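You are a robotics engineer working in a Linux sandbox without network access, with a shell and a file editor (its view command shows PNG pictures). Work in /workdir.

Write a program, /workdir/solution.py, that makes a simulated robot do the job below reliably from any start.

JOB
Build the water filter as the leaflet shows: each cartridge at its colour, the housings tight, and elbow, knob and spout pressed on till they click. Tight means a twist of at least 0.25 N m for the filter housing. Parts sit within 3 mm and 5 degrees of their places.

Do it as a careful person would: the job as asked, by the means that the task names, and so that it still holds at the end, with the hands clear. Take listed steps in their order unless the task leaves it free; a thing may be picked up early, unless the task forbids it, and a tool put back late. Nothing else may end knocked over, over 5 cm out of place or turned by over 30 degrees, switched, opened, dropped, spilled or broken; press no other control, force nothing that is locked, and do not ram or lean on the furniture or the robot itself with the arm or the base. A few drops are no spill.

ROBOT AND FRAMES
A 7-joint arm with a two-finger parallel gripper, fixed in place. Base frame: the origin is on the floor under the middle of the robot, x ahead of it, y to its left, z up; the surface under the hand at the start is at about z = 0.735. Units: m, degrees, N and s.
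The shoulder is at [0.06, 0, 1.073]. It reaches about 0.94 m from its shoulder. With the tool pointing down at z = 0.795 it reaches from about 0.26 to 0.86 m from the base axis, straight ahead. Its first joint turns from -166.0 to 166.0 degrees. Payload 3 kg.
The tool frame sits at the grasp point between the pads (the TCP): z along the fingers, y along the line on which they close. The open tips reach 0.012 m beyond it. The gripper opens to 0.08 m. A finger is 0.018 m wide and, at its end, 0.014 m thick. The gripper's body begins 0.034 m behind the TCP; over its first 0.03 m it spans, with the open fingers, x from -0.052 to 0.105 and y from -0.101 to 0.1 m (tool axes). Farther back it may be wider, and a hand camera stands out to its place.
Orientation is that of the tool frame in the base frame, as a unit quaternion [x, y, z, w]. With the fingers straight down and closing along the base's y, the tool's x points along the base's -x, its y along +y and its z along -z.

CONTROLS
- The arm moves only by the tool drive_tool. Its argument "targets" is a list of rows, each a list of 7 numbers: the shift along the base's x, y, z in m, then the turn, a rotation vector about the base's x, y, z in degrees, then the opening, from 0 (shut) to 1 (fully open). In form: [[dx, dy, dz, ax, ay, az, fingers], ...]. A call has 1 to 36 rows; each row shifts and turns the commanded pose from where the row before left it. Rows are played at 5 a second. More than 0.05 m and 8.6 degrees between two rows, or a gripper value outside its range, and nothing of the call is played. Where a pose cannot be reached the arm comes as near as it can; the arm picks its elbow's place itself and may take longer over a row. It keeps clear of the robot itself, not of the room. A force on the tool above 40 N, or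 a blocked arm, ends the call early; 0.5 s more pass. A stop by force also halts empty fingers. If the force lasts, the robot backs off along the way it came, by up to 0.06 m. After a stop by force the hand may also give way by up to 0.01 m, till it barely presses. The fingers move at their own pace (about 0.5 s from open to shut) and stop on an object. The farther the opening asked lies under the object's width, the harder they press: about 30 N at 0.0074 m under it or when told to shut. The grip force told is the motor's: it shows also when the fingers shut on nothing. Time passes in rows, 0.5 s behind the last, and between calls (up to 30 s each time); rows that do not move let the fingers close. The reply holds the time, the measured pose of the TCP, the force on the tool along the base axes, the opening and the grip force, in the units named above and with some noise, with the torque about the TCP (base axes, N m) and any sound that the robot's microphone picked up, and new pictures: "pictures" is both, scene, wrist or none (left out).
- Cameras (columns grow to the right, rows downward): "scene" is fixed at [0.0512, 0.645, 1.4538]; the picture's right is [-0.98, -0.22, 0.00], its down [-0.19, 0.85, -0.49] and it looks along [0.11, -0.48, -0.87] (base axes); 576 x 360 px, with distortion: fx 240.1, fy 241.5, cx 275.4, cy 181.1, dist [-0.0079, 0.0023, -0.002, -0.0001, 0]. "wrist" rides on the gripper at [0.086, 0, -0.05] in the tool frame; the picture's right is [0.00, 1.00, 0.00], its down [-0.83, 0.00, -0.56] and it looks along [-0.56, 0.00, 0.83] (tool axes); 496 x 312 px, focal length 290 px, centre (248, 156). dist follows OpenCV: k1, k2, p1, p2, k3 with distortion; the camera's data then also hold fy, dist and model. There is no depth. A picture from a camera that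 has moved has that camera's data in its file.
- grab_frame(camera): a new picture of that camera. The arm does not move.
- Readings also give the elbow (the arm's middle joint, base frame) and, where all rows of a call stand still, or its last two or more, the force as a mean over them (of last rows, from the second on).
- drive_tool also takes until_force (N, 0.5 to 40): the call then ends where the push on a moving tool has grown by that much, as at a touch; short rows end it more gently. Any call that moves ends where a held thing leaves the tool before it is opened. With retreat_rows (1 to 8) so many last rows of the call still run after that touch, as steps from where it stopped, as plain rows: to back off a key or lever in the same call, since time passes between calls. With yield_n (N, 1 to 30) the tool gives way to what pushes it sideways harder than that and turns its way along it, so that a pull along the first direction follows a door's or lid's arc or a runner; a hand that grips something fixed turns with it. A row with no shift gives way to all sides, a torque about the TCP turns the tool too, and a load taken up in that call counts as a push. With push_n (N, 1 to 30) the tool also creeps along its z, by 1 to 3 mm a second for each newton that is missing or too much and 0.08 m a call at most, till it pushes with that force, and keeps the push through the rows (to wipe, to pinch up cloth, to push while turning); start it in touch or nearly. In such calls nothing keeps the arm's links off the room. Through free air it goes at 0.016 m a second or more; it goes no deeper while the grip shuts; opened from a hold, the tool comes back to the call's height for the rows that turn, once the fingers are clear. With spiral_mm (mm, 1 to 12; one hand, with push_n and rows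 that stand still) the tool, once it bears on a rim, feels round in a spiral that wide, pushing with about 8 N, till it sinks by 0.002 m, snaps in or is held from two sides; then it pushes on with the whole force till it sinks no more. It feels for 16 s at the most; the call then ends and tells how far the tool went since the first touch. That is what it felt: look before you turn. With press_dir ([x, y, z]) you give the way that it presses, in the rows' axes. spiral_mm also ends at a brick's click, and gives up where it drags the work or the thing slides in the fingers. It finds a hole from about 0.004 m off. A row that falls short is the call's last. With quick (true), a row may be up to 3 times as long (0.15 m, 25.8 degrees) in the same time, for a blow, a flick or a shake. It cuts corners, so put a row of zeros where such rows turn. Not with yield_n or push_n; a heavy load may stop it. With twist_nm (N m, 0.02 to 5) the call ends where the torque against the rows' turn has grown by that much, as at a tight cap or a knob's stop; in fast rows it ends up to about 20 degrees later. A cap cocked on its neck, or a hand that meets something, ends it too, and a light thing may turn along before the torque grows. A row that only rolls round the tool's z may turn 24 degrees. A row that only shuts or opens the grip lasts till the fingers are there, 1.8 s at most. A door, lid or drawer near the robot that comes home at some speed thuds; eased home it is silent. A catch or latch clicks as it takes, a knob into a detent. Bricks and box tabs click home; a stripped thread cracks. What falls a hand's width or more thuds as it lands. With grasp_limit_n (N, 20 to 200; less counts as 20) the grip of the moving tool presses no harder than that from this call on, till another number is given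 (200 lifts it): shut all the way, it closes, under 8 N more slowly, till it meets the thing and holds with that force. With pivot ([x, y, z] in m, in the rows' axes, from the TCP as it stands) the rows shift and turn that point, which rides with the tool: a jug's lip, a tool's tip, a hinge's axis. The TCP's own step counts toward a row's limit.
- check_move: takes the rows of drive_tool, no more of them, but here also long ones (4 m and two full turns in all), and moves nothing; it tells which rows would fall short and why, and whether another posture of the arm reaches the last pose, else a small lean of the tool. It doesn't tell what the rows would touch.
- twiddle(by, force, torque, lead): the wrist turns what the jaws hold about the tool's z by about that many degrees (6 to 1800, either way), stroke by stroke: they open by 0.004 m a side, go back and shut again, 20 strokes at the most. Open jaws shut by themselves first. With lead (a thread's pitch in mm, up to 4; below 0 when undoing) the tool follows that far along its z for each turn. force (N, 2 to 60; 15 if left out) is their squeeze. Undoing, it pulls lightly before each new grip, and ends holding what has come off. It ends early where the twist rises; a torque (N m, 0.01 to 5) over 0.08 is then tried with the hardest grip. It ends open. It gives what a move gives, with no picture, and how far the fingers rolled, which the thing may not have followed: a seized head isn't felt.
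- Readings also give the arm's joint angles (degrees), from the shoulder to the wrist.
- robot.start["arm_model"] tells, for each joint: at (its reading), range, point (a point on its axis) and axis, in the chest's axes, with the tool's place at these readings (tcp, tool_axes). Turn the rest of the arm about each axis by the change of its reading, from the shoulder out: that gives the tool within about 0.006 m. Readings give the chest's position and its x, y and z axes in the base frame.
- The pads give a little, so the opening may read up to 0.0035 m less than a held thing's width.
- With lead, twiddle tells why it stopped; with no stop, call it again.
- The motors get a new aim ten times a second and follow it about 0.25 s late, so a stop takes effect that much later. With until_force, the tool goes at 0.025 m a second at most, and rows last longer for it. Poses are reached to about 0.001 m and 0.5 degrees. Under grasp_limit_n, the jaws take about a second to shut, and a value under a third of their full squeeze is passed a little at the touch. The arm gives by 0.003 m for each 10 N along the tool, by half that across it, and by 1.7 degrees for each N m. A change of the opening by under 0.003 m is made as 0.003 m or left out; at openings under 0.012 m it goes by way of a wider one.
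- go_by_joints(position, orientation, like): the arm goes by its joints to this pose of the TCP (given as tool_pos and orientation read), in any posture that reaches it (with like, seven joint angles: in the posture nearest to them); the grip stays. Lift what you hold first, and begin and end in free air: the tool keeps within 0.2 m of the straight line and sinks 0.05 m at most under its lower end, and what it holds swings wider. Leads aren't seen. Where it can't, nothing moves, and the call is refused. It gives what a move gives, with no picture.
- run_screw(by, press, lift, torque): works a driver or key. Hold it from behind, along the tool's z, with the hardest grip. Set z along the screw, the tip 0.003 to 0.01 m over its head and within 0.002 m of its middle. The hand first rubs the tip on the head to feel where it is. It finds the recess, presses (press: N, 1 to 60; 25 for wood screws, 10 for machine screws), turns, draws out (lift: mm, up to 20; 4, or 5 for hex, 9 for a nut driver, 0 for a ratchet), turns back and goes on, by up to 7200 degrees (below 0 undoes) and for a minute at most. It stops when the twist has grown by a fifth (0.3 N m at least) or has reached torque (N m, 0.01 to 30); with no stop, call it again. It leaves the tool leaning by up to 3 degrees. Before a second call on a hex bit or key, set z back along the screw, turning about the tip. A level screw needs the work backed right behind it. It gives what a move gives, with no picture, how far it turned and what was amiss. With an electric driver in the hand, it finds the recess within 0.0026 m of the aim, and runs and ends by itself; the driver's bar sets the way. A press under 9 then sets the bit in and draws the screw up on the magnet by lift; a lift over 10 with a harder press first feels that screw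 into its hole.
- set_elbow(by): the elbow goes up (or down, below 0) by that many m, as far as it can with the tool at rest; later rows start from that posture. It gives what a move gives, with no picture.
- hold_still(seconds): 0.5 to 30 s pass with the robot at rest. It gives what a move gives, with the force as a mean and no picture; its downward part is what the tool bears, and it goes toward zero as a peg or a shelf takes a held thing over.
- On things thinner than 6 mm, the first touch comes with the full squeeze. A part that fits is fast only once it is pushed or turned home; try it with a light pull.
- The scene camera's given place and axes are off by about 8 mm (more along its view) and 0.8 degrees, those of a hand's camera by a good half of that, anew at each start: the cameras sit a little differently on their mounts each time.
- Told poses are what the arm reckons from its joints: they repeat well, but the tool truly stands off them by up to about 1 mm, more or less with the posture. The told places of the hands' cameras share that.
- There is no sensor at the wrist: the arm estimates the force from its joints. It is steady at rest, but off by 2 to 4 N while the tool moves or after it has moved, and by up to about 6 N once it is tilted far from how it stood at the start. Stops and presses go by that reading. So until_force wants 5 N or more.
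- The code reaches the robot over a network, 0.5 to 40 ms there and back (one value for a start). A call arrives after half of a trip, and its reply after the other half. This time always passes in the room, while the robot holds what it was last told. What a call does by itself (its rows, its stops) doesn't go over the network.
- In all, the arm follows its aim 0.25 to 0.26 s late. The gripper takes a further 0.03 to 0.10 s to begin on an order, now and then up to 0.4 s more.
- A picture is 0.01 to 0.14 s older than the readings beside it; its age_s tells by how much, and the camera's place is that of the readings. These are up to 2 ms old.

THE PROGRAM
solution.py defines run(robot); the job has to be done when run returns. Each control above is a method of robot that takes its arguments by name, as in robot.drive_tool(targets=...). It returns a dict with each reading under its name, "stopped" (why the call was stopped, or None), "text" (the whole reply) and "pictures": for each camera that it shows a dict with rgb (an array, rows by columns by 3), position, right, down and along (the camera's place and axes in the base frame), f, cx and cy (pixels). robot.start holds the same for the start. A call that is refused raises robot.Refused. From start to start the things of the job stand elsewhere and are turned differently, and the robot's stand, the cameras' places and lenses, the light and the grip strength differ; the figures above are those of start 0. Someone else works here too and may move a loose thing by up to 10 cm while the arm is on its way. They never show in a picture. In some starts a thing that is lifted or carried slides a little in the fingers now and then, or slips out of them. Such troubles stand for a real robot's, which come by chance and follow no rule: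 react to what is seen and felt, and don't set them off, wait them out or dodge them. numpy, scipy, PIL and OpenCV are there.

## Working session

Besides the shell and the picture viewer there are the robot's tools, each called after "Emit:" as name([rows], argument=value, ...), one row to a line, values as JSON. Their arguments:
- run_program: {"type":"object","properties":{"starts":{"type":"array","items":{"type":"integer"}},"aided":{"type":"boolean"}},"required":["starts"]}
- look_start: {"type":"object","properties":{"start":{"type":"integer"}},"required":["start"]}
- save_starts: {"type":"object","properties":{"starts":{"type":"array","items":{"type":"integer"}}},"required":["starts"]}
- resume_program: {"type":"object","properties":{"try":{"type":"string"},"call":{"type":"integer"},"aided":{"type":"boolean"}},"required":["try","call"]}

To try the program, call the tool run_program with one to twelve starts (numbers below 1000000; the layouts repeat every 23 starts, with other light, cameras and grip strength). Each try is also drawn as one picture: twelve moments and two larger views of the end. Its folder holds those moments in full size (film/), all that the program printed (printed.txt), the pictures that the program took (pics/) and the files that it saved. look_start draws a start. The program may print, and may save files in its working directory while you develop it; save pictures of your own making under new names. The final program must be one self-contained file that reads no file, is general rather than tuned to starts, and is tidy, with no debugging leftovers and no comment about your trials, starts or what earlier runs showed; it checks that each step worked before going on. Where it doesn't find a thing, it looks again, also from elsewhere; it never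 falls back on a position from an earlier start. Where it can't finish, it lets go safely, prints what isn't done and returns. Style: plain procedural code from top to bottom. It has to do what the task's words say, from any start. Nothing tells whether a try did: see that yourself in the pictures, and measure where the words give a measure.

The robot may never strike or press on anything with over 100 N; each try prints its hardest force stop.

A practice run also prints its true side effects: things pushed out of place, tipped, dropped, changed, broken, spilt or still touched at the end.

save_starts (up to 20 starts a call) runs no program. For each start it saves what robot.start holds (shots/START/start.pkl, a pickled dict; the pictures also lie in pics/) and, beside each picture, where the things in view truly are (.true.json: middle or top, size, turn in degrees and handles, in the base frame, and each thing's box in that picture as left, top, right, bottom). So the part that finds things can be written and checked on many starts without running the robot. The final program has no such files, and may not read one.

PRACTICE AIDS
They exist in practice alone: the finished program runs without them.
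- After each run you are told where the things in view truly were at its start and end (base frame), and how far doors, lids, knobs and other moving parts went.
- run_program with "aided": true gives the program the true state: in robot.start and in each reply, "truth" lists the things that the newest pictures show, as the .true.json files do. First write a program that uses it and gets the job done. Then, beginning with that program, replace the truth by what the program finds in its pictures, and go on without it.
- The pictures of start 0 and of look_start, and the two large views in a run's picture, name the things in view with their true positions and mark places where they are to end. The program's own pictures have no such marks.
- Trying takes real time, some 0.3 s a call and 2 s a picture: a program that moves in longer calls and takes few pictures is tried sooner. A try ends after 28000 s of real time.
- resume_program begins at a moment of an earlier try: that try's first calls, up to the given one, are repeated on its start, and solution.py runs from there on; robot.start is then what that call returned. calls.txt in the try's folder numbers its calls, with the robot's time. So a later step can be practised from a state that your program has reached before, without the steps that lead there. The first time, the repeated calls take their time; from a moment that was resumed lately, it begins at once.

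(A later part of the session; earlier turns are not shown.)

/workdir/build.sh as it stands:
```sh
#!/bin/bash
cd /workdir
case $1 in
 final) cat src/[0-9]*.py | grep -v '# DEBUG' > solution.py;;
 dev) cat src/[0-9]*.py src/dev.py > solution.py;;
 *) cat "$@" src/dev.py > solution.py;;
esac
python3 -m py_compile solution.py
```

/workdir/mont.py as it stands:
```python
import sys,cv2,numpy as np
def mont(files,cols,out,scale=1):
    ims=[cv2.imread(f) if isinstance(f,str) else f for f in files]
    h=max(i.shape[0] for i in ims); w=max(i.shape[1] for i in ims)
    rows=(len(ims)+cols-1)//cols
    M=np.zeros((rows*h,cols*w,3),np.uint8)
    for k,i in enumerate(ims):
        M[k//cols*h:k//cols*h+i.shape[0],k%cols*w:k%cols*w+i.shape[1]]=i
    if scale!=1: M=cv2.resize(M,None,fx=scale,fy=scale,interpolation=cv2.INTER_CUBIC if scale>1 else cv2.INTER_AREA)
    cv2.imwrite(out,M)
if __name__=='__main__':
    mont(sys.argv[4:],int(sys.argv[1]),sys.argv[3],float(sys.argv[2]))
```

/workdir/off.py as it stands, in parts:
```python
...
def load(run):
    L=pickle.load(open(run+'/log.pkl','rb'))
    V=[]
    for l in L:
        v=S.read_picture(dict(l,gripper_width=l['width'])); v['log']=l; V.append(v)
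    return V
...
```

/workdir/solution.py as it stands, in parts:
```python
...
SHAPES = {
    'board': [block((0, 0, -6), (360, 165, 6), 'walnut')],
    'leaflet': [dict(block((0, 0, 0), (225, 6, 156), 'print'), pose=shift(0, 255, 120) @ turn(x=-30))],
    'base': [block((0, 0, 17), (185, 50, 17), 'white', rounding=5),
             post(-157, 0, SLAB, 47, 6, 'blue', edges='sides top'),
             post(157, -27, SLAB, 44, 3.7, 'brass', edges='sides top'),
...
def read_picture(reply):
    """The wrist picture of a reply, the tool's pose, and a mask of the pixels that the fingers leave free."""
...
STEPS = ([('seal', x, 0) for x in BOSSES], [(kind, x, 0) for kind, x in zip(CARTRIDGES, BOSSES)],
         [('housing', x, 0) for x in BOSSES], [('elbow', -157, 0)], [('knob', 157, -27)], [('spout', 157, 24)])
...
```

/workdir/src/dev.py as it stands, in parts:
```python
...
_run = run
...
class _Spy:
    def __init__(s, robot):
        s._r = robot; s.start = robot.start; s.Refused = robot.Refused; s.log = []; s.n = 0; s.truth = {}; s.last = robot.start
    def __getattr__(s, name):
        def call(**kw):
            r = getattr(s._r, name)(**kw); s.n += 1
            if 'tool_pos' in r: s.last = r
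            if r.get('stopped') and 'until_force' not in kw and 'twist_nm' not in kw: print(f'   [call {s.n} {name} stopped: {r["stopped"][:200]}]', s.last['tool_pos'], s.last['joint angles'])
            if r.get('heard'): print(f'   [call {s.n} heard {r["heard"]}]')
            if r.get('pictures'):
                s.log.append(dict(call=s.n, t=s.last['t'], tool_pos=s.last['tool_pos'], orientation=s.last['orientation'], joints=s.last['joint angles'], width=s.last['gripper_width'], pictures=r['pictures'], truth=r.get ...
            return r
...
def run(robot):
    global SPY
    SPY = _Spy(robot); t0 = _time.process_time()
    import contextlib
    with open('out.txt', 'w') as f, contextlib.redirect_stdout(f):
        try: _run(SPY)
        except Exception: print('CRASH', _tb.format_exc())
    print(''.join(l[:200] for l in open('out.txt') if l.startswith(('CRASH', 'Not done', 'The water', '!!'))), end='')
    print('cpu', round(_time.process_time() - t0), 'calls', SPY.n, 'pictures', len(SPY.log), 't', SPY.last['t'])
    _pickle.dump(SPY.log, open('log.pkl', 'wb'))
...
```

```bash
cd /workdir && cut -c1-230 runs/017_start2/out.txt | head -230
```

```text
   find_again seal 25 [0.73, 0.73] moved [-0.05 -0.39  0.4 ]
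[75 p15] ('seal', -90.0, 0) at [567. 387. 762.] err [-0.66  0.15  0.08] yaw 51.6 cost 1.8 tilt 0 h 4 yaw 0 direct
   still_there 0.85 0.58 [-0.09 -0.15  0.04]
   gripped 36.3 2.6
   check_base 0.73 [ 0.42  0.6  -0.16] [-0.  -0.   0.2]
   lower 27.8 [-0.26 -0.18] [-1.9, 1.1, -1.3] 
   measure_grip 0.7 [-0.48 -0.22  2.73] [ 0.1   0.45 -0.  ]
   check_base 0.7 [ 0.3   0.24 -0.2 ] [-0.   -0.    0.02]
   lower 16.9 [0.45 0.19] [-1.4, 0.5, -0.9] stopped in row 9: the force on the tool changed by as much as was asked; the commanded pose now lies on the row's line, as far along as the tool got
   lower 18.0 [0.04 0.39] [0.2, 0.3, -1.0] stopped in row 5: the force on the tool changed by as much as was asked; the commanded pose now lies on the row's line, as far along as the tool got
   lower 18.1 [ 0.31 -0.18] [-1.5, 1.3, -1.6] stopped in row 5: the force on the tool changed by as much as was asked; the commanded pose now lies on the row's line, as far along as the tool got
   lower 17.7 [ 0.41 -0.38] [-1.9, 0.9, -1.1] stopped in row 5: the force on the tool changed by as much as was asked; the commanded pose now lies on the row's line, as far along as the tool got
   lower 10.6 [ 0.31 -0.71] [-1.3, 2.3, 1.2] 
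   check_base 0.97 [-0.75 -0.73  0.08] [ 0.    0.   -0.23]
   seated 0.83 0.48 [-0.16  0.34 -0.32] [ 0.14 -0.7   0.  ]
   find_again seal 25 [0.76, 0.78] moved [0.18 0.05 0.29]
[149 p23] ('seal', 0.0, 0) at [443. 512. 762.] err [-0.79 -0.18 -0.03] yaw 54.6 cost 2.0 tilt 0 h 3 yaw 0 direct
   still_there 0.96 0.63 [-0.12 -0.11 -0.06]
   gripped 35.1 2.3
   check_base 0.9 [ 0.49  0.49 -0.14] [-0.    0.   -0.03]
   lower 28.1 [0.36 0.12] [0.3, 0.8, -0.1] 
   measure_grip 0.57 [-2.88  0.04  2.3 ] [0.07 0.67 0.  ]
   check_base 0.96 [ 0.02  0.02 -0.04] [-0.    0.    0.03]
   lower 10.2 [ 0.15 -0.23] [-0.4, 0.5, -1.2] 
   check_base 0.95 [-0.38 -0.3   0.1 ] [ 0. -0. -0.]
   seated 0.81 0.46 [-0.64 -1.05 -0.4 ] [-0.34 -1.18 -0.03]
   find_again seal 25 [0.74, 0.77] moved [-0.39 -0.71  0.43]
[201 p31] ('seal', 90.0, 0) at [505. 449. 762.] err [-0.17 -0.09  0.09] yaw 54.7 cost 1.9 tilt -5 h 4 yaw 0 direct
   still_there 0.85 0.56 [-0.09 -0.21  0.09]
   gripped 34.3 2.3
   check_base 0.75 [-0.09 -0.59 -0.1 ] [ 0.    0.   -0.05]
   lower 27.6 [-0.61  0.72] [-2.3, 0.4, -0.7] 
   measure_grip 0.31 [-0.66 -0.3  -0.44] [-0.2   0.43  0.02]
   check_base 0.8 [ 1.42  0.28 -0.09] [ 0.    0.   -0.22]
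   lower 17.7 [ 0.02 -0.04] [-0.8, 1.1, -0.5] stopped in row 7: the force on the tool changed by as much as was asked; the commanded pose now lies on the row's line, as far along as the tool got
   lower 15.0 [-0.27  0.15] [-1.3, 2.0, -0.2] stopped in row 5: the force on the tool changed by as much as was asked; the commanded pose now lies on the row's line, as far along as the tool got
   lower 16.5 [-0.12 -0.05] [-1.8, -0.9, 0.0] stopped in row 4: the force on the tool changed by as much as was asked; the commanded pose now lies on the row's line, as far along as the tool got
   lower 16.3 [ 0.08 -0.44] [-0.1, -1.6, -0.6] stopped in row 5: the force on the tool changed by as much as was asked; the commanded pose now lies on the row's line, as far along as the tool got
   lower 11.7 [-0.07 -0.25] [4.3, 0.5, 1.0] 
   check_base 0.89 [-1.63 -0.19  0.15] [ 0.   -0.    0.14]
   seated 0.58 0.35 [-0.14  0.26  6.65] [0.84 3.97 0.11]
   find_again sediment 25 [0.46, 0.46] moved [-0.   -0.05  0.28]
[273 p39] ('sediment', -90.0, 0) at [842. 135. 784.] err [-0.53  1.07  0.43] yaw 98.9 cost 0.1 tilt -10 h 79 yaw 0 direct
   still_there 0.87 0.38 [ 0.02 -0.42  0.07]
   gripped 33.1 43.4
   measure_grip 0.9 [-3.18  0.04 -2.67] [ 0.02 -1.38 -0.  ]
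   check_base 0.97 [-0.3  -0.16  0.02] [0.   0.   0.04]
   lower 4.1 [1.47 0.65] [-0.8, 0.8, -0.1] stopped in row 17: the force on the tool changed by as much as was asked; the commanded pose now lies on the row's line, as far along as the tool got
   check_base 0.97 [ 0.34  0.33 -0.03] [0.  0.  0.1]
   seated 0.86 0.16 [ 0.12 -0.41  0.67] [ 0.2  -0.32 -0.  ]
   find_again carbon 25 [0.47, 0.48] moved [-0.11 -0.01  0.23]
[318 p46] ('carbon', 0.0, 0) at [729. 206. 796.] err [-0.75  0.78  0.23] yaw 114.4 cost 0.1 tilt -0 h 79 yaw 0 direct
   still_there 0.96 0.32 [ 0.29 -0.29  0.18]
   gripped 33.5 43.0
   measure_grip 1.0 [-0.35 -0.32  0.74] [0.03 0.72 0.  ]
   check_base 1.0 [ 0.05  0.19 -0.03] [ 0.    0.   -0.11]
   lower -0.2 [0.44 0.06] [-0.6, 1.9, 0.4] stopped in row 18: the force on the tool changed by as much as was asked; the commanded pose now lies on the row's line, as far along as the tool got
   check_base 0.92 [-0.06 -0.21  0.05] [0.   0.   0.06]
   seated 0.92 0.32 [0.49 0.26 0.38] [ 0.2  -0.13 -0.  ]
   find_again mineral 25 [0.41, 0.42] moved [ 0.06 -0.07  0.1 ]
[368 p53] ('mineral', 90.0, 0) at [680. 110. 784.] err [-0.05  0.63  0.31] yaw 36.3 cost 0.4 tilt 10 h 79 yaw 0 direct
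   still_there 0.74 0.31 [ 0.03 -0.21 -0.06]
   gripped 33.5 42.8
   measure_grip 0.93 [-0.23  0.54  0.29] [-0.04  0.7  -0.01]
   check_base 0.98 [-0.3   0.33  0.05] [-0.   -0.   -0.06]
   lower -0.2 [-0.32  0.12] [-3.1, 0.5, -1.5] stopped in row 19: the force on the tool changed by as much as was asked; the commanded pose now lies on the row's line, as far along as the tool got
   check_base 0.95 [ 0.12 -0.46  0.07] [ 0. -0. -0.]
   seated 0.95 0.38 [0.38 0.08 0.63] [-0.03 -0.25 -0.  ]
   find_again housing 25 [0.4, 0.41] moved [-0.18 -0.15  0.23]
[417 p60] ('housing', -90.0, 0) at [420. 616. 808.] err [-0.89  0.24  0.53] yaw 42.0 cost 0.1 tilt -5 h 103 yaw 0 direct
   still_there 0.88 0.38 [ 0.21  0.18 -0.03]
   gripped 53.0 42.8
   measure_grip 0.8 [-0.63  0.71 -1.16] [-0.05  0.11  0.01]
   check_base 0.96 [ 0.22 -0.21  0.  ] [0.   0.   0.04]
   lower 22.2 [ 1.4  -0.12] [-1.2, 0.5, -1.9] 
   measure_grip 0.76 [ 0.33 -0.22 -0.46] [ 0.17  0.38 -0.02]
   check_base 0.94 [-0.34 -0.06  0.01] [0.   0.   0.05]
   lower 10.5 [0.45 0.25] [1.1, 2.9, -1.7] stopped in row 9: the force on the tool changed by as much as was asked; the commanded pose now lies on the row's line, as far along as the tool got
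   stroke -190 -330 [ 0.  0. -1.]
   turned 140 torque -0.05 [-0.24, 0.06, -0.21] [-1.1, 1.6, 0.8] 
   turned 280 torque 0.07 [-0.05, -0.03, -0.19] [1.0, 0.0, 2.3] 
   turned 420 torque -0.13 [-0.37, -0.19, -0.18] [-1.8, 1.6, 0.0] 
   turned 560 torque -0.17 [-0.12, -0.01, -0.04] [1.3, 1.0, -0.5] 
   turned 700 torque -0.16 [-0.52, 0.33, -0.12] [1.5, 3.0, 0.8] 
   turned 840 torque -0.24 [-0.3, -0.08, -0.12] [-4.3, -2.3, -3.5] 
   turned 980 torque -0.22 [0.09, -0.03, -0.15] [-0.9, 0.6, -7.4] 
   turned 1087 torque -0.06 [-0.14, -0.21, -0.57] [-1.2, 2.4, -0.8] stopped in row 9: the torque grew by the amount asked; the commanded pose is now the measured one
   check_base 0.86 [ 0.86  1.27 -0.  ] [-0.    0.   -0.06]
   seated 0.79 0.18 [0.63 1.03 1.27] [ 0.5  -0.34  0.01]
   find_again housing 25 [0.46, 0.46] moved [0.43 0.44 1.12]
[547 p68] ('housing', 0.0, 0) at [321. 566. 774.] err [ 0.14 -0.25 -0.29] yaw -176.1 cost 5.1 tilt -50 h 95 yaw 0 stop [164. 517. 735.] up 1.00
   still_there 0.84 0.34 [-1.69  0.08 -4.07]
   gripped 51.5 43.2
   measure_grip 0.75 [-0.9  -0.22 -0.26] [ 0.06  0.07 -0.06]
   lower 8.3 [-0.03 -0.54] [-0.1, -0.6, -2.2] 
   lower 1.6 [ 0.02 -0.36] [0.1, -1.0, -2.3] stopped in row 6: the force on the tool changed by as much as was asked; the commanded pose now lies on the row's line, as far along as the tool got
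   find_again housing 25 [0.37, 0.35] moved [ 0.54 -0.17 -1.28]
[586 p73] ('housing', 0.0, 0) at [164. 517. 796.] err [-0.72 -0.47  0.32] yaw 17.5 cost 0.4 tilt 10 h 103 yaw 0 direct
   still_there 0.76 0.27 [0.13 0.67 0.04]
   gripped 51.9 42.9
   measure_grip 0.86 [-0.76  0.26  0.26] [ 0.05 -0.33  0.01]
   check_base 0.87 [-0.3   0.19  0.04] [ 0.  -0.  -0.2]
   lower 21.5 [ 0.   -0.47] [-2.8, 1.8, -2.3] 
   measure_grip 0.78 [-0.03 -0.12  0.39] [0.18 0.59 0.03]
   check_base 0.89 [-0.18 -0.05  0.03] [-0.    0.   -0.13]
   lower 8.0 [-0.14  0.02] [-0.7, 2.1, -1.6] stopped in row 9: the force on the tool changed by as much as was asked; the commanded pose now lies on the row's line, as far along as the tool got
   stroke -200 -340 [ 0.  0. -1.]
   turned 140 torque -0.15 [-0.37, -0.12, -0.08] [1.0, 1.0, -0.9] 
   turned 280 torque -0.33 [-0.29, 0.03, -0.16] [-0.7, -1.4, 1.4] 
   turned 420 torque -0.21 [0.11, 0.02, -0.12] [2.7, -3.0, -0.6] 
   turned 560 torque -0.12 [-0.18, -0.01, -0.14] [2.2, 0.2, 0.4] 
   turned 700 torque -0.2 [-0.15, -0.24, -0.18] [-0.6, -1.7, 2.4] 
   turned 840 torque -0.18 [-0.39, -0.17, -0.01] [3.5, 2.2, -3.2] 
   turned 980 torque -0.12 [0.02, -0.06, -0.19] [1.6, 0.7, -1.8] 
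   turned 1087 torque -0.19 [-0.31, -0.24, -0.32] [-2.6, -0.4, -2.5] stopped in row 8: the torque grew by the amount asked; the commanded pose is now the measured one
   turned 1089 torque -0.23 [-0.22, -0.23, -0.88] [-1.3, 1.9, -0.9] stopped in row 2: the torque grew by the amount asked; the commanded pose is now the measured one
   check_base 0.87 [ 0.55 -0.3  -0.01] [-0.   -0.    0.13]
   seated 0.86 0.21 [-0.38 -0.44  0.98] [-0.08  0.11 -0.  ]
   find_again housing 25 [0.47, 0.46] moved [-0.59  0.19  0.79]
[723 p81] ('housing', 90.0, 0) at [365. 786. 768.] err [-0.53 -0.68  0.29] yaw 160.8 cost 5.1 tilt 60 h 94 yaw 0 stop [164. 517. 735.] up 1.00
   still_there 0.81 0.32 [-0.74  1.31 -0.39]
   gripped 51.9 42.8
   measure_grip 0.0 [0. 0. 0.] [0. 0. 0.]
   lower 7.5 [-0.38 -0.47] [-1.8, 2.9, -2.0] 
   lower 0.6 [ 0.13 -0.45] [-1.5, 1.6, -1.0] stopped in row 6: the force on the tool changed by as much as was asked; the commanded pose now lies on the row's line, as far along as the tool got
   find_again housing 25 [0.34, 0.35] moved [-0.24  0.01  0.12]
[761 p86] ('housing', 90.0, 0) at [163. 517. 796.] err [-0.56 -0.31  0.71] yaw -3.2 cost 0.4 tilt 15 h 103 yaw 0 direct
   still_there 0.77 0.24 [0.23 0.56 0.02]
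   gripped 52.3 42.6
   measure_grip 0.83 [-0.65 -0.08  0.75] [0.08 0.03 0.02]
   check_base 0.9 [-0.24  0.19 -0.  ] [ 0.   -0.    0.04]
   lower 22.0 [0.34 0.65] [-3.7, 1.4, -2.5] 
   measure_grip 0.84 [ 0.1  -0.23  0.03] [0.04 0.27 0.01]
   check_base 1.0 [-0.22 -0.11  0.  ] [ 0.    0.   -0.11]
   lower 8.7 [0.45 0.34] [-3.1, -2.6, -0.3] stopped in row 9: the force on the tool changed by as much as was asked; the commanded pose now lies on the row's line, as far along as the tool got
   stroke -210 -350 [ 0.07  0.   -1.  ]
   turned 140 torque -0.18 [0.1, 0.09, -0.18] [3.2, -1.7, 1.3] 
   find_again housing 25 [0.08, 0.19] moved [ 0.39 -0.78 -0.01]
   find_again housing 200 [0.04, 0.14] moved [ 0.66 -0.24  0.03]
   find_again housing 40 [0.04, 0.2] moved [ 0.52 -0.62  0.04]
   find_again housing 700 [0.06, 0.22] moved [ 0.39 -0.19 -0.11]
   find_again housing 40 [0.03, 0.19] moved [ 0.4  -0.38  0.04]
   find_again housing 900 [0.16, 0.19] moved [ 0.22 -0.31  0.01]
   find_again housing 40 [0.05, 0.18] moved [ 0.67 -0.64 -0.  ]
[965 p122] ('housing', 90.0, 0) at [713. 433. 856.] err [-0.58  0.65  0.82] yaw 143.8 NO PLAN
   find_again housing 25 [0.08, 0.19] moved [ 0.68 -0.62 -0.06]
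   find_again housing 200 [0.05, 0.16] moved [ 0.54 -0.29  0.  ]
   find_again housing 40 [0.05, 0.19] moved [ 0.62 -0.65  0.06]
   find_again housing 700 [0.05, 0.23] moved [ 0.35 -0.25  0.02]
   find_again housing 40 [0.07, 0.19] moved [ 0.59 -0.52  0.07]
   find_again housing 900 [0.17, 0.19] moved [ 0.16 -0.23  0.11]
   find_again housing 40 [0.05, 0.19] moved [ 0.67 -0.52 -0.04]
[1128 p155] ('housing', 90.0, 0) at [713. 433. 856.] err [-0.58  0.65  0.82] yaw 143.8 NO PLAN
   find_again housing 25 [0.08, 0.2] moved [ 0.45 -0.65  0.02]
   find_again housing 200 [0.04, 0.15] moved [ 0.53 -0.16 -0.  ]
   find_again housing 40 [0.04, 0.2] moved [ 0.6  -0.71  0.01]
   find_again housing 700 [0.06, 0.24] moved [ 0.21 -0.13  0.01]
   find_again housing 40 [0.04, 0.19] moved [ 0.49 -0.31 -0.01]
   find_again housing 900 [0.15, 0.18] moved [0.29 0.02 0.02]
   find_again housing 40 [0.04, 0.18] moved [ 0.63 -0.84 -0.04]
[1289 p188] ('housing', 90.0, 0) at [713. 433. 856.] err [-0.58  0.65  0.82] yaw 143.8 NO PLAN
   find_again housing 25 [0.09, 0.19] moved [ 0.62 -0.86 -0.04]
   find_again housing 200 [0.05, 0.15] moved [ 0.64 -0.3   0.05]
   find_again housing 40 [0.04, 0.19] moved [ 0.73 -0.77 -0.01]
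   find_again housing 700 [0.06, 0.23] moved [ 0.38 -0.41 -0.09]
   find_again housing 40 [0.03, 0.19] moved [ 0.62 -0.68 -0.  ]
   find_again housing 900 [0.14, 0.18] moved [ 0.37 -0.5   0.06]
   find_again housing 40 [0.05, 0.19] moved [ 0.75 -0.77 -0.03]
[1449 p221] ('housing', 90.0, 0) at [713. 433. 856.] err [-0.58  0.65  0.82] yaw 143.8 NO PLAN
Not done: housing, elbow, knob, spout
```

```bash
cd /workdir && ls runs/017_start2 | grep -v job; sed -n 778,800p runs/017_start2/calls.txt | cut -c1-260
```

```text
calls.txt
film
film.png
log.pkl
out.txt
pics
printed.txt
solution.py
778 1182.3 s drive_tool
779 1183.0 s drive_tool
780 1188.6 s drive_tool
781 1189.3 s drive_tool
782 1190.1 s drive_tool
783 1190.8 s drive_tool
784 1191.6 s drive_tool
785 1192.3 s drive_tool
786 1193.0 s drive_tool
787 1193.8 s drive_tool
788 1196.0 s drive_tool
789 1197.4 s drive_tool
790 1198.9 s drive_tool
791 1200.5 s drive_tool
792 1203.8 s drive_tool
793 1204.5 s drive_tool
794 1205.2 s drive_tool
795 1206.0 s drive_tool
796 1208.7 s drive_tool
797 1209.4 s drive_tool
798 1210.2 s drive_tool
799 1210.9 s drive_tool
800 1212.3 s drive_tool
```

```bash
cd /workdir && python3 - <<'E'
s=open('src/dev.py').read()
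s=s.replace("""            if r.get('stopped') and""","""            if 'tool_pos' in r:
                rows = np.array(kw.get('targets', np.zeros((0, 7)))); tot = rows.sum(0)
                s.trace.write(f"{s.n} {len(rows)}r d{np.round(tot[:3]*1000,1)} a{np.round(tot[3:6],1)} o{rows[-1,6]*80 if len(rows) else 0:.0f} { {k:v for k,v in kw.items() if k!='targets'} or ''} -> p{np.round(np.array(r['tool_pos'])*1000,1)} q{np.round(r['joint angles']).astype(int)} f{r['contact_force']} w{r['gripper_width']*1000:.1f} g{r['gripper_force']} {(r['stopped'] or '')[:70]} {r.get('heard') or ''}\\n")
            if r.get('stopped') and""").replace("s.last = robot.start\n","s.last = robot.start; s.trace = open('trace.txt', 'w', buffering=1)\n")
s=s.replace("        try: _run(SPY)\n","        try: _run(SPY) if not globals().get('RESUME') else _resume(SPY)\n")
s+='''def _resume(robot):
    global survey
    folder, call = RESUME; SPY.n = call
    state = _pickle.load(open(f'{folder}/job{call}.pkl', 'rb'))
    views = [read_picture(dict(l, gripper_width=l['width'])) for l in _pickle.load(open(state.get('source', folder) + '/log.pkl', 'rb'))[:12]]
    def survey(job):
        job.update(state, survey=views, source=state.get('source', folder)); return True
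    for step in STEPS:
        done = [p for p in state['base']['shape'][len(SHAPES['base']):]]
        step[:] = [t for t in step if not any(p['half'] == SHAPES[t[0]][0]['half'] and np.linalg.norm(p['pose'][:2, 3] - t[1:]) < 1 for p in done)]
    _run(robot)
'''
open('src/dev.py','w').write(s)
s=open('build.sh').read()
s=s.replace(" *) cat"," resume) (cat src/[0-9]*.py src/dev.py; echo \"RESUME = ('/workdir/runs/$2', $3)\") > solution.py;;\n *) cat")
open('build.sh','w').write(s)
E
./build.sh resume 017_start2 761
```

```text
(no output)
```

Emit:
resume_program(try="017_start2", call=761, aided=true)

```text
start 2: the program ran to its end; ended at 2075 s after 705 calls; force stops 0; side effects: none; picture: runs/018_start2/film.png
truly, at the start (base frame, m): filter base middle [0.651, 0.495, 0.783], turned -45.0 degrees; housing seal middle [0.443, 0.511, 0.762], turned -45.0 degrees; sediment cartridge middle [0.843, 0.134, 0.784], turned -116.0 degrees; housing seal middle [0.506, 0.449, 0.762], turned -45.0 degrees; carbon cartridge middle [0.73, 0.205, 0.796], turned -114.0 degrees; housing seal middle [0.568, 0.387, 0.762], turned -45.0 degrees; mineral cartridge middle [0.68, 0.109, 0.784], turned -41.0 degrees; filter housing middle [0.366, 0.785, 0.768], turned 135.0 degrees; filter housing middle [0.421, 0.616, 0.808], turned -45.0 degrees; filter housing middle [0.321, 0.566, 0.774], turned -28.0 degrees; spout middle [0.841, 0.308, 0.845], turned -85.0 degrees; tap knob middle [0.665, 0.283, 0.756], turned -45.0 degrees; inlet elbow middle [0.63, 0.326, 0.763], turned -135.0 degrees
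truly, at the end (base frame, m): sediment cartridge middle [0.587, 0.559, 0.848], turned -83.0 degrees; carbon cartridge middle [0.651, 0.496, 0.848], turned -92.0 degrees; mineral cartridge middle [0.714, 0.432, 0.848], turned 105.0 degrees; filter housing middle [0.714, 0.432, 0.857], turned 161.0 degrees; filter housing middle [0.588, 0.56, 0.848], turned -62.0 degrees; filter housing middle [0.651, 0.496, 0.848], turned 65.0 degrees
Not done: housing, elbow, knob, spout
cpu 30 calls 1466 pictures 138 t 2074.8
```

```bash
cd /workdir; head -12 runs/018_start2/out.txt | cut -c1-200; sed -n 20,46p runs/018_start2/trace.txt | cut -c1-250
```

```text
   find_again housing 25 [0.34, 0.34] moved [ 0.24 -0.16  0.14]
[776 p3] ('housing', 90.0, 0) at [164. 517. 796.] err [-0.32 -0.46  0.86] yaw -3.0 cost 0.4 tilt 15 h 103 yaw 0 direct
   still_there 0.51 0.16 [-0.2   1.71  0.03]
   gripped 52.3 42.7
   measure_grip 0.74 [-0.42  0.42  0.04] [-0.12 -0.64 -0.03]
   check_base 0.93 [-0.33  0.4  -0.  ] [-0.   -0.   -0.03]
   lower 21.6 [0.03 1.51] [1.2, 2.0, -1.5] 
   measure_grip 0.75 [-0.02  0.03  0.54] [0.05 1.02 0.02]
   check_base 1.0 [-0.27 -0.03 -0.01] [ 0.    0.   -0.04]
   lower 9.2 [0.06 0.21] [-5.5, -0.8, -1.0] stopped in row 8: the force on the tool changed by as much as was asked; the commanded pose now lies on the row's line, as far along as the tool got
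   stroke -210 -350 [ 0.07  0.   -1.  ]
   find_again housing 25 [0.07, 0.2] moved [ 0.89 -0.74  0.09]
781 1r d[ 0.2 -0.3 -0.1] a[-0.2 -0.3 -0.3] o74  -> p[163.5 516.5 888.9] q[ 29  30  53 118 -28  62  16] f[-1.2, 1.7, -2.0] w73.7 g0.1  
782 1r d[0. 0. 0.] a[0. 0. 0.] o74 {'pictures': 'wrist'} -> p[163.4 516.5 888.9] q[ 29  30  53 118 -28  62  16] f[-1.2, 1.8, -1.9] w73.7 g0.0  
783 13r d[  0.2   0.1 -50. ] a[ 0.1  0.1 -0.2] o74 {'until_force': 7.0} -> p[163.1 516.6 839.5] q[ 32  36  48 118 -33  58  19] f[0.4, 1.0, -2.4] w73.7 g0.2  
784 1r d[0. 0. 0.] a[0. 0. 0.] o53  -> p[163.2 516.6 839.7] q[ 32  36  48 118 -33  58  19] f[0.7, 1.0, -2.3] w53.0 g0.1  
785 1r d[0. 0. 0.] a[0. 0. 0.] o0  -> p[163.2 516.6 839.7] q[ 32  36  48 118 -33  58  19] f[0.6, 1.1, -2.5] w52.3 g42.7  
786 4r d[ 0.  0. 32.] a[0. 0. 0.] o0  -> p[163.7 516.1 871.8] q[ 29  33  52 119 -30  61  18] f[-1.5, 1.2, -4.3] w52.3 g43.6  
787 30r d[550.3 -84.2 140.9] a[ 4.4 -6.4 81.8] o0  -> p[ 713.4  432.4 1012.5] q[   7   53   51   65  -54   73 -109] f[-1.2, 2.1, -3.2] w52.3 g43.0  
788 1r d[ 0.6 -0.5  0.2] a[-0.  -0.3 -0.1] o0  -> p[ 714.   431.6 1013.9] q[   7   53   51   65  -54   73 -108] f[-0.7, 1.4, -1.4] w52.3 g43.1  
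789 1r d[-0.   0.3 -1.2] a[ 0.3  0.2 -0.1] o0  -> p[ 713.8  432.1 1012.3] q[   7   53   51   65  -54   73 -108] f[-0.3, 1.3, -2.1] w52.3 g42.4  
790 1r d[ 0.2 -0.2  0.4] a[ 0.1 -0.1  0.3] o0  -> p[ 714.2  431.7 1011.9] q[   7   53   51   65  -54   73 -109] f[-0.5, 1.2, -2.9] w52.3 g43.0  
791 1r d[0. 0. 0.] a[0. 0. 0.] o0 {'pictures': 'wrist'} -> p[ 714.1  431.9 1012.2] q[   7   53   51   65  -54   73 -109] f[-0.5, 1.1, -2.9] w52.3 g42.8  
792 1r d[-1.1  0.8  0.7] a[ 0.1 -0.8 -0.2] o0  -> p[ 713.1  432.4 1013.2] q[   6   53   51   66  -54   72 -108] f[-1.2, 1.7, -3.6] w52.3 g43.3  
793 1r d[-0.1  0.3 -0.3] a[-0.2  0.1  0.2] o0  -> p[ 713.1  432.5 1013. ] q[   6   53   51   66  -54   72 -108] f[-1.1, 1.8, -3.6] w52.3 g43.1  
794 1r d[-0.1  0.2 -0.1] a[-0.2  0.1  0.2] o0  -> p[ 713.5  433.3 1012.6] q[   7   53   50   65  -54   73 -108] f[-0.4, 3.0, -3.4] w52.3 g42.9  
795 25r d[ -0.5  -0.6 -99.7] a[ 0.2 -0.2 -0.4] o0 {'until_force': 7.0} -> p[712.8 433.8 912.5] q[   7   58   46   70  -57   63 -104] f[1.2, 2.0, -1.5] w52.3 g42.8  
796 1r d[0. 0. 0.] a[0. 0. 0.] o0 {'pictures': 'wrist'} -> p[712.7 433.7 912.5] q[   7   58   46   70  -57   63 -104] f[1.1, 1.9, -1.5] w52.3 g43.2  
797 1r d[ 1.6 -1.4  0.9] a[-0.   1.   0.1] o0  -> p[714.2 431.9 913.5] q[   7   58   46   69  -57   64 -104] f[-0.5, 3.0, -2.5] w52.3 g43.3  
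798 1r d[ 0.1  0.4 -0.1] a[0.1 0.3 0.2] o0  -> p[714.4 431.8 913.1] q[   7   58   46   69  -56   64 -105] f[-0.3, 2.8, -1.7] w52.3 g42.8  
799 1r d[-0.1  0.5  0.3] a[-0.1 -0.2 -0.3] o0  -> p[715.  433.1 913.6] q[   8   58   46   69  -57   64 -104] f[0.0, 3.1, -2.5] w52.3 g43.3  
800 1r d[-0.7 -0.8 -0. ] a[0.1 0.3 0.1] o0  -> p[713.6 432.2 913.7] q[   7   58   46   69  -56   64 -105] f[-1.1, 2.6, -2.6] w52.3 g43.0  
801 1r d[ 0.7  0.1 -0.1] a[-0.1 -0.1  0.2] o0  -> p[714.5 432.  913.2] q[   7   58   46   69  -56   64 -105] f[-1.7, 2.7, -2.2] w52.3 g42.7  
802 1r d[-0.2  0.3  0.4] a[-0.1 -0.2  0.1] o0  -> p[714.4 431.8 913.9] q[   7   58   46   69  -56   64 -105] f[-2.1, 2.7, -2.2] w52.3 g43.0  
803 9r d[ -0.1   0.5 -17.5] a[-0.1 -0.2 -0.3] o0 {'until_force': 7.0} -> p[713.7 432.6 900.6] q[   8   59   45   70  -57   62 -104] f[-5.5, -0.8, -1.0] w52.3 g42.9 stopped in row 8: the force on the tool changed by as much as was aske 
804 1r d[0. 0. 0.] a[0. 0. 0.] o74  -> p[714.  433.5 900.5] q[   8   59   45   69  -57   63 -104] f[-2.6, 1.8, -1.8] w74.1 g0.1  
805 5r d[ 0.1  0.2 49.1] a[0. 0. 0.] o74  -> p[714.1 433.2 949.8] q[   8   56   46   68  -54   67 -106] f[-0.6, 1.1, -1.1] w74.1 g0.1  
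806 1r d[0. 0. 0.] a[0. 0. 0.] o62  -> p[714.2 433.2 949.9] q[   8   56   46   68  -54   67 -106] f[-0.7, 1.0, -1.2] w62.0 g0.1  
807 13r d[-0.9 -0.5  0.2] a[ 15.2  15.4 -58.9] o62  -> p[713.2 433.5 950.1] q[ 10  60  44  55 -34  74 -59] f[-0.2, 0.2, -1.0] w62.0 g0.1  
```

```bash
cd /workdir && sed -n 47,58p runs/018_start2/trace.txt | cut -c1-250; sed -n 1,19p runs/018_start2/trace.txt | cut -c1-200 | awk 'NR%4==1'; python3 - <<'E'
import pickle
L=pickle.load(open('/workdir/runs/017_start2/log.pkl','rb'))
print([(l['call'],round(l['joints'][2])) for l in L[:95:2]])
E
```

```text
808 1r d[ 0.1 -0.8 -0. ] a[-0.3  0.1  0.2] o62  -> p[713.7 432.4 950.3] q[ 11  60  44  54 -34  75 -60] f[-1.7, 0.5, -2.1] w62.0 g0.1  
809 1r d[-0.4  0.3 -0.2] a[ 0.2 -0.2  0.2] o62  -> p[713.  432.5 949.4] q[  9  61  46  55 -37  75 -59] f[-1.2, -1.1, -3.4] w62.0 g0.1  
810 1r d[0.3 0.2 0.7] a[ 0.1  0.2 -0.2] o62  -> p[712.6 433.2 950.5] q[ 10  61  46  55 -37  75 -59] f[-2.0, -0.2, -2.1] w62.0 g0.0  
811 11r d[  0.7  -0.5 -51.4] a[ 0.1  0.2 -0.2] o62 {'until_force': 7.0} -> p[713.9 433.2 898.7] q[ 10  64  44  57 -38  70 -58] f[-1.4, -0.5, -1.8] w62.0 g0.0  
812 1r d[-0.6 -0.5  0.4] a[-0.1  0.   0.2] o62  -> p[713.3 432.2 899.8] q[  9  64  44  57 -38  70 -58] f[-1.3, 0.2, -3.0] w62.0 g0.1  
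813 1r d[ 0.   0.5 -0.7] a[-0.2  0.1  0. ] o62  -> p[713.4 432.  898.7] q[ 10  64  44  56 -38  71 -58] f[-1.6, 0.6, -2.1] w62.0 g0.0  
814 1r d[-0.1  0.7  0.4] a[ 0.3 -0.3  0.2] o62  -> p[713.2 434.2 899.5] q[ 10  64  44  57 -38  70 -59] f[0.6, 1.0, -2.2] w62.0 g0.0  
815 1r d[0. 0. 0.] a[0. 0. 0.] o62  -> p[713.4 433.8 899.2] q[ 10  64  44  57 -38  70 -59] f[0.6, 1.1, -2.2] w62.0 g0.1  
816 5r d[ 0.  0. 50.] a[0. 0. 0.] o62  -> p[713.5 433.5 948.9] q[ 10  61  45  55 -36  75 -60] f[0.0, 2.9, -3.1] w62.0 g0.1  
817 7r d[  11.2 -189.5   92.9] a[ 16.2   2.7 -11.5] o62  -> p[ 724.9  243.9 1042.8] q[-29  44  61  86 -20  63 -64] f[-0.9, 1.7, -1.5] w62.0 g0.1  
818 1r d[-0.2  0.1 -1. ] a[-0.2 -0.1  0.1] o62  -> p[ 724.5  243.9 1041.1] q[-29  44  61  86 -20  63 -64] f[0.2, 0.9, -2.2] w62.0 g0.1  
819 1r d[0.2 0.1 0.7] a[0.4 0.1 0. ] o62  -> p[ 724.6  244.2 1042.2] q[-29  44  61  87 -20  62 -64] f[0.6, 1.4, -3.1] w62.0 g0.1  
762 9r d[ 29.9 -56.2  20. ] a[ 13.5  -8.6 -44.5] o74  -> p[210.6 547.7 930.8] q[  11   38   69  117  -38   59 -114] f[-1.8, 1.2, -1.0] w73.7 g0.1  
766 1r d[0. 0. 0.] a[0. 0. 0.] o74 {'pictures': 'wrist'} -> p[209.9 547.8 931.2] q[  10   38   69  117  -38   58 -115] f[-3.1, 1.4, -2.3] w73.7 g0.0  
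770 1r d[0.2 0.8 0.6] a[-0.3 -0.1 -0.1] o74  -> p[165.6 484.4 939.2] q[ 18   8  60 134 -12  47  -7] f[-1.5, 1.7, -2.8] w73.7 g0.0  
774 1r d[-0.1 -0.   0.1] a[-0.3 -0.1 -0. ] o74  -> p[109.5 498.7 930.9] q[ 33   6  52 137 -17  38  79] f[1.0, 0.9, -1.2] w73.7 g0.0  
778 13r d[ 54.   17.9 -41.7] a[-19.2  14.6  62.6] o74  -> p[163.8 516.1 889.8] q[ 28  30  53 118 -28  62  16] f[-1.1, 1.1, -2.4] w73.7 g0.1  
[(5, -23), (15, 25), (25, 39), (35, 22), (44, 11), (54, 14), (64, 23), (75, -3), (90, 16), (129, 18), (139, 37), (149, -2), (162, 7), (181, 11), (191, 25), (201, -17), (214, 0), (253, 6), (263, -9), (273, 26), (285, 11), (304, 26), (312, -7), (324, 2), (347, 11), (357, 20), (368, 31), (383, 24), (402, 1), (412, 32), (423, 16), (435, 12), (531, 27), (541, 18), (554, 19), (576, 54), (586, 40), (601, 36), (703, 36), (713, 29), (723, 50), (738, 38), (756, 69), (767, 41), (781, 31), (820, 25), (830, 25), (840, 35)]
```

```bash
cd /workdir && cat > see.py <<'E'
# see.py RUN cols scale idx...  (pictures by log index, rotated so fingers are on top)
import sys,pickle,cv2,numpy as np
from mont import mont
L=pickle.load(open('runs/'+sys.argv[1]+'/log.pkl','rb')); ims=[]
for k in map(int,sys.argv[4:]):
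    im=np.ascontiguousarray(np.asarray(L[k]['pictures']['wrist']['rgb'])[:,:,::-1]); cv2.putText(im,f"{k} c{L[k]['call']}",(5,15),0,.5,(0,0,255),1); ims.append(im)
mont(ims,int(sys.argv[2]),'v/a.png',float(sys.argv[3]))
E
python3 see.py 017_start2 3 1.25 15 16 17 24 25 26 32 33 35
```

```text
(no output)
```

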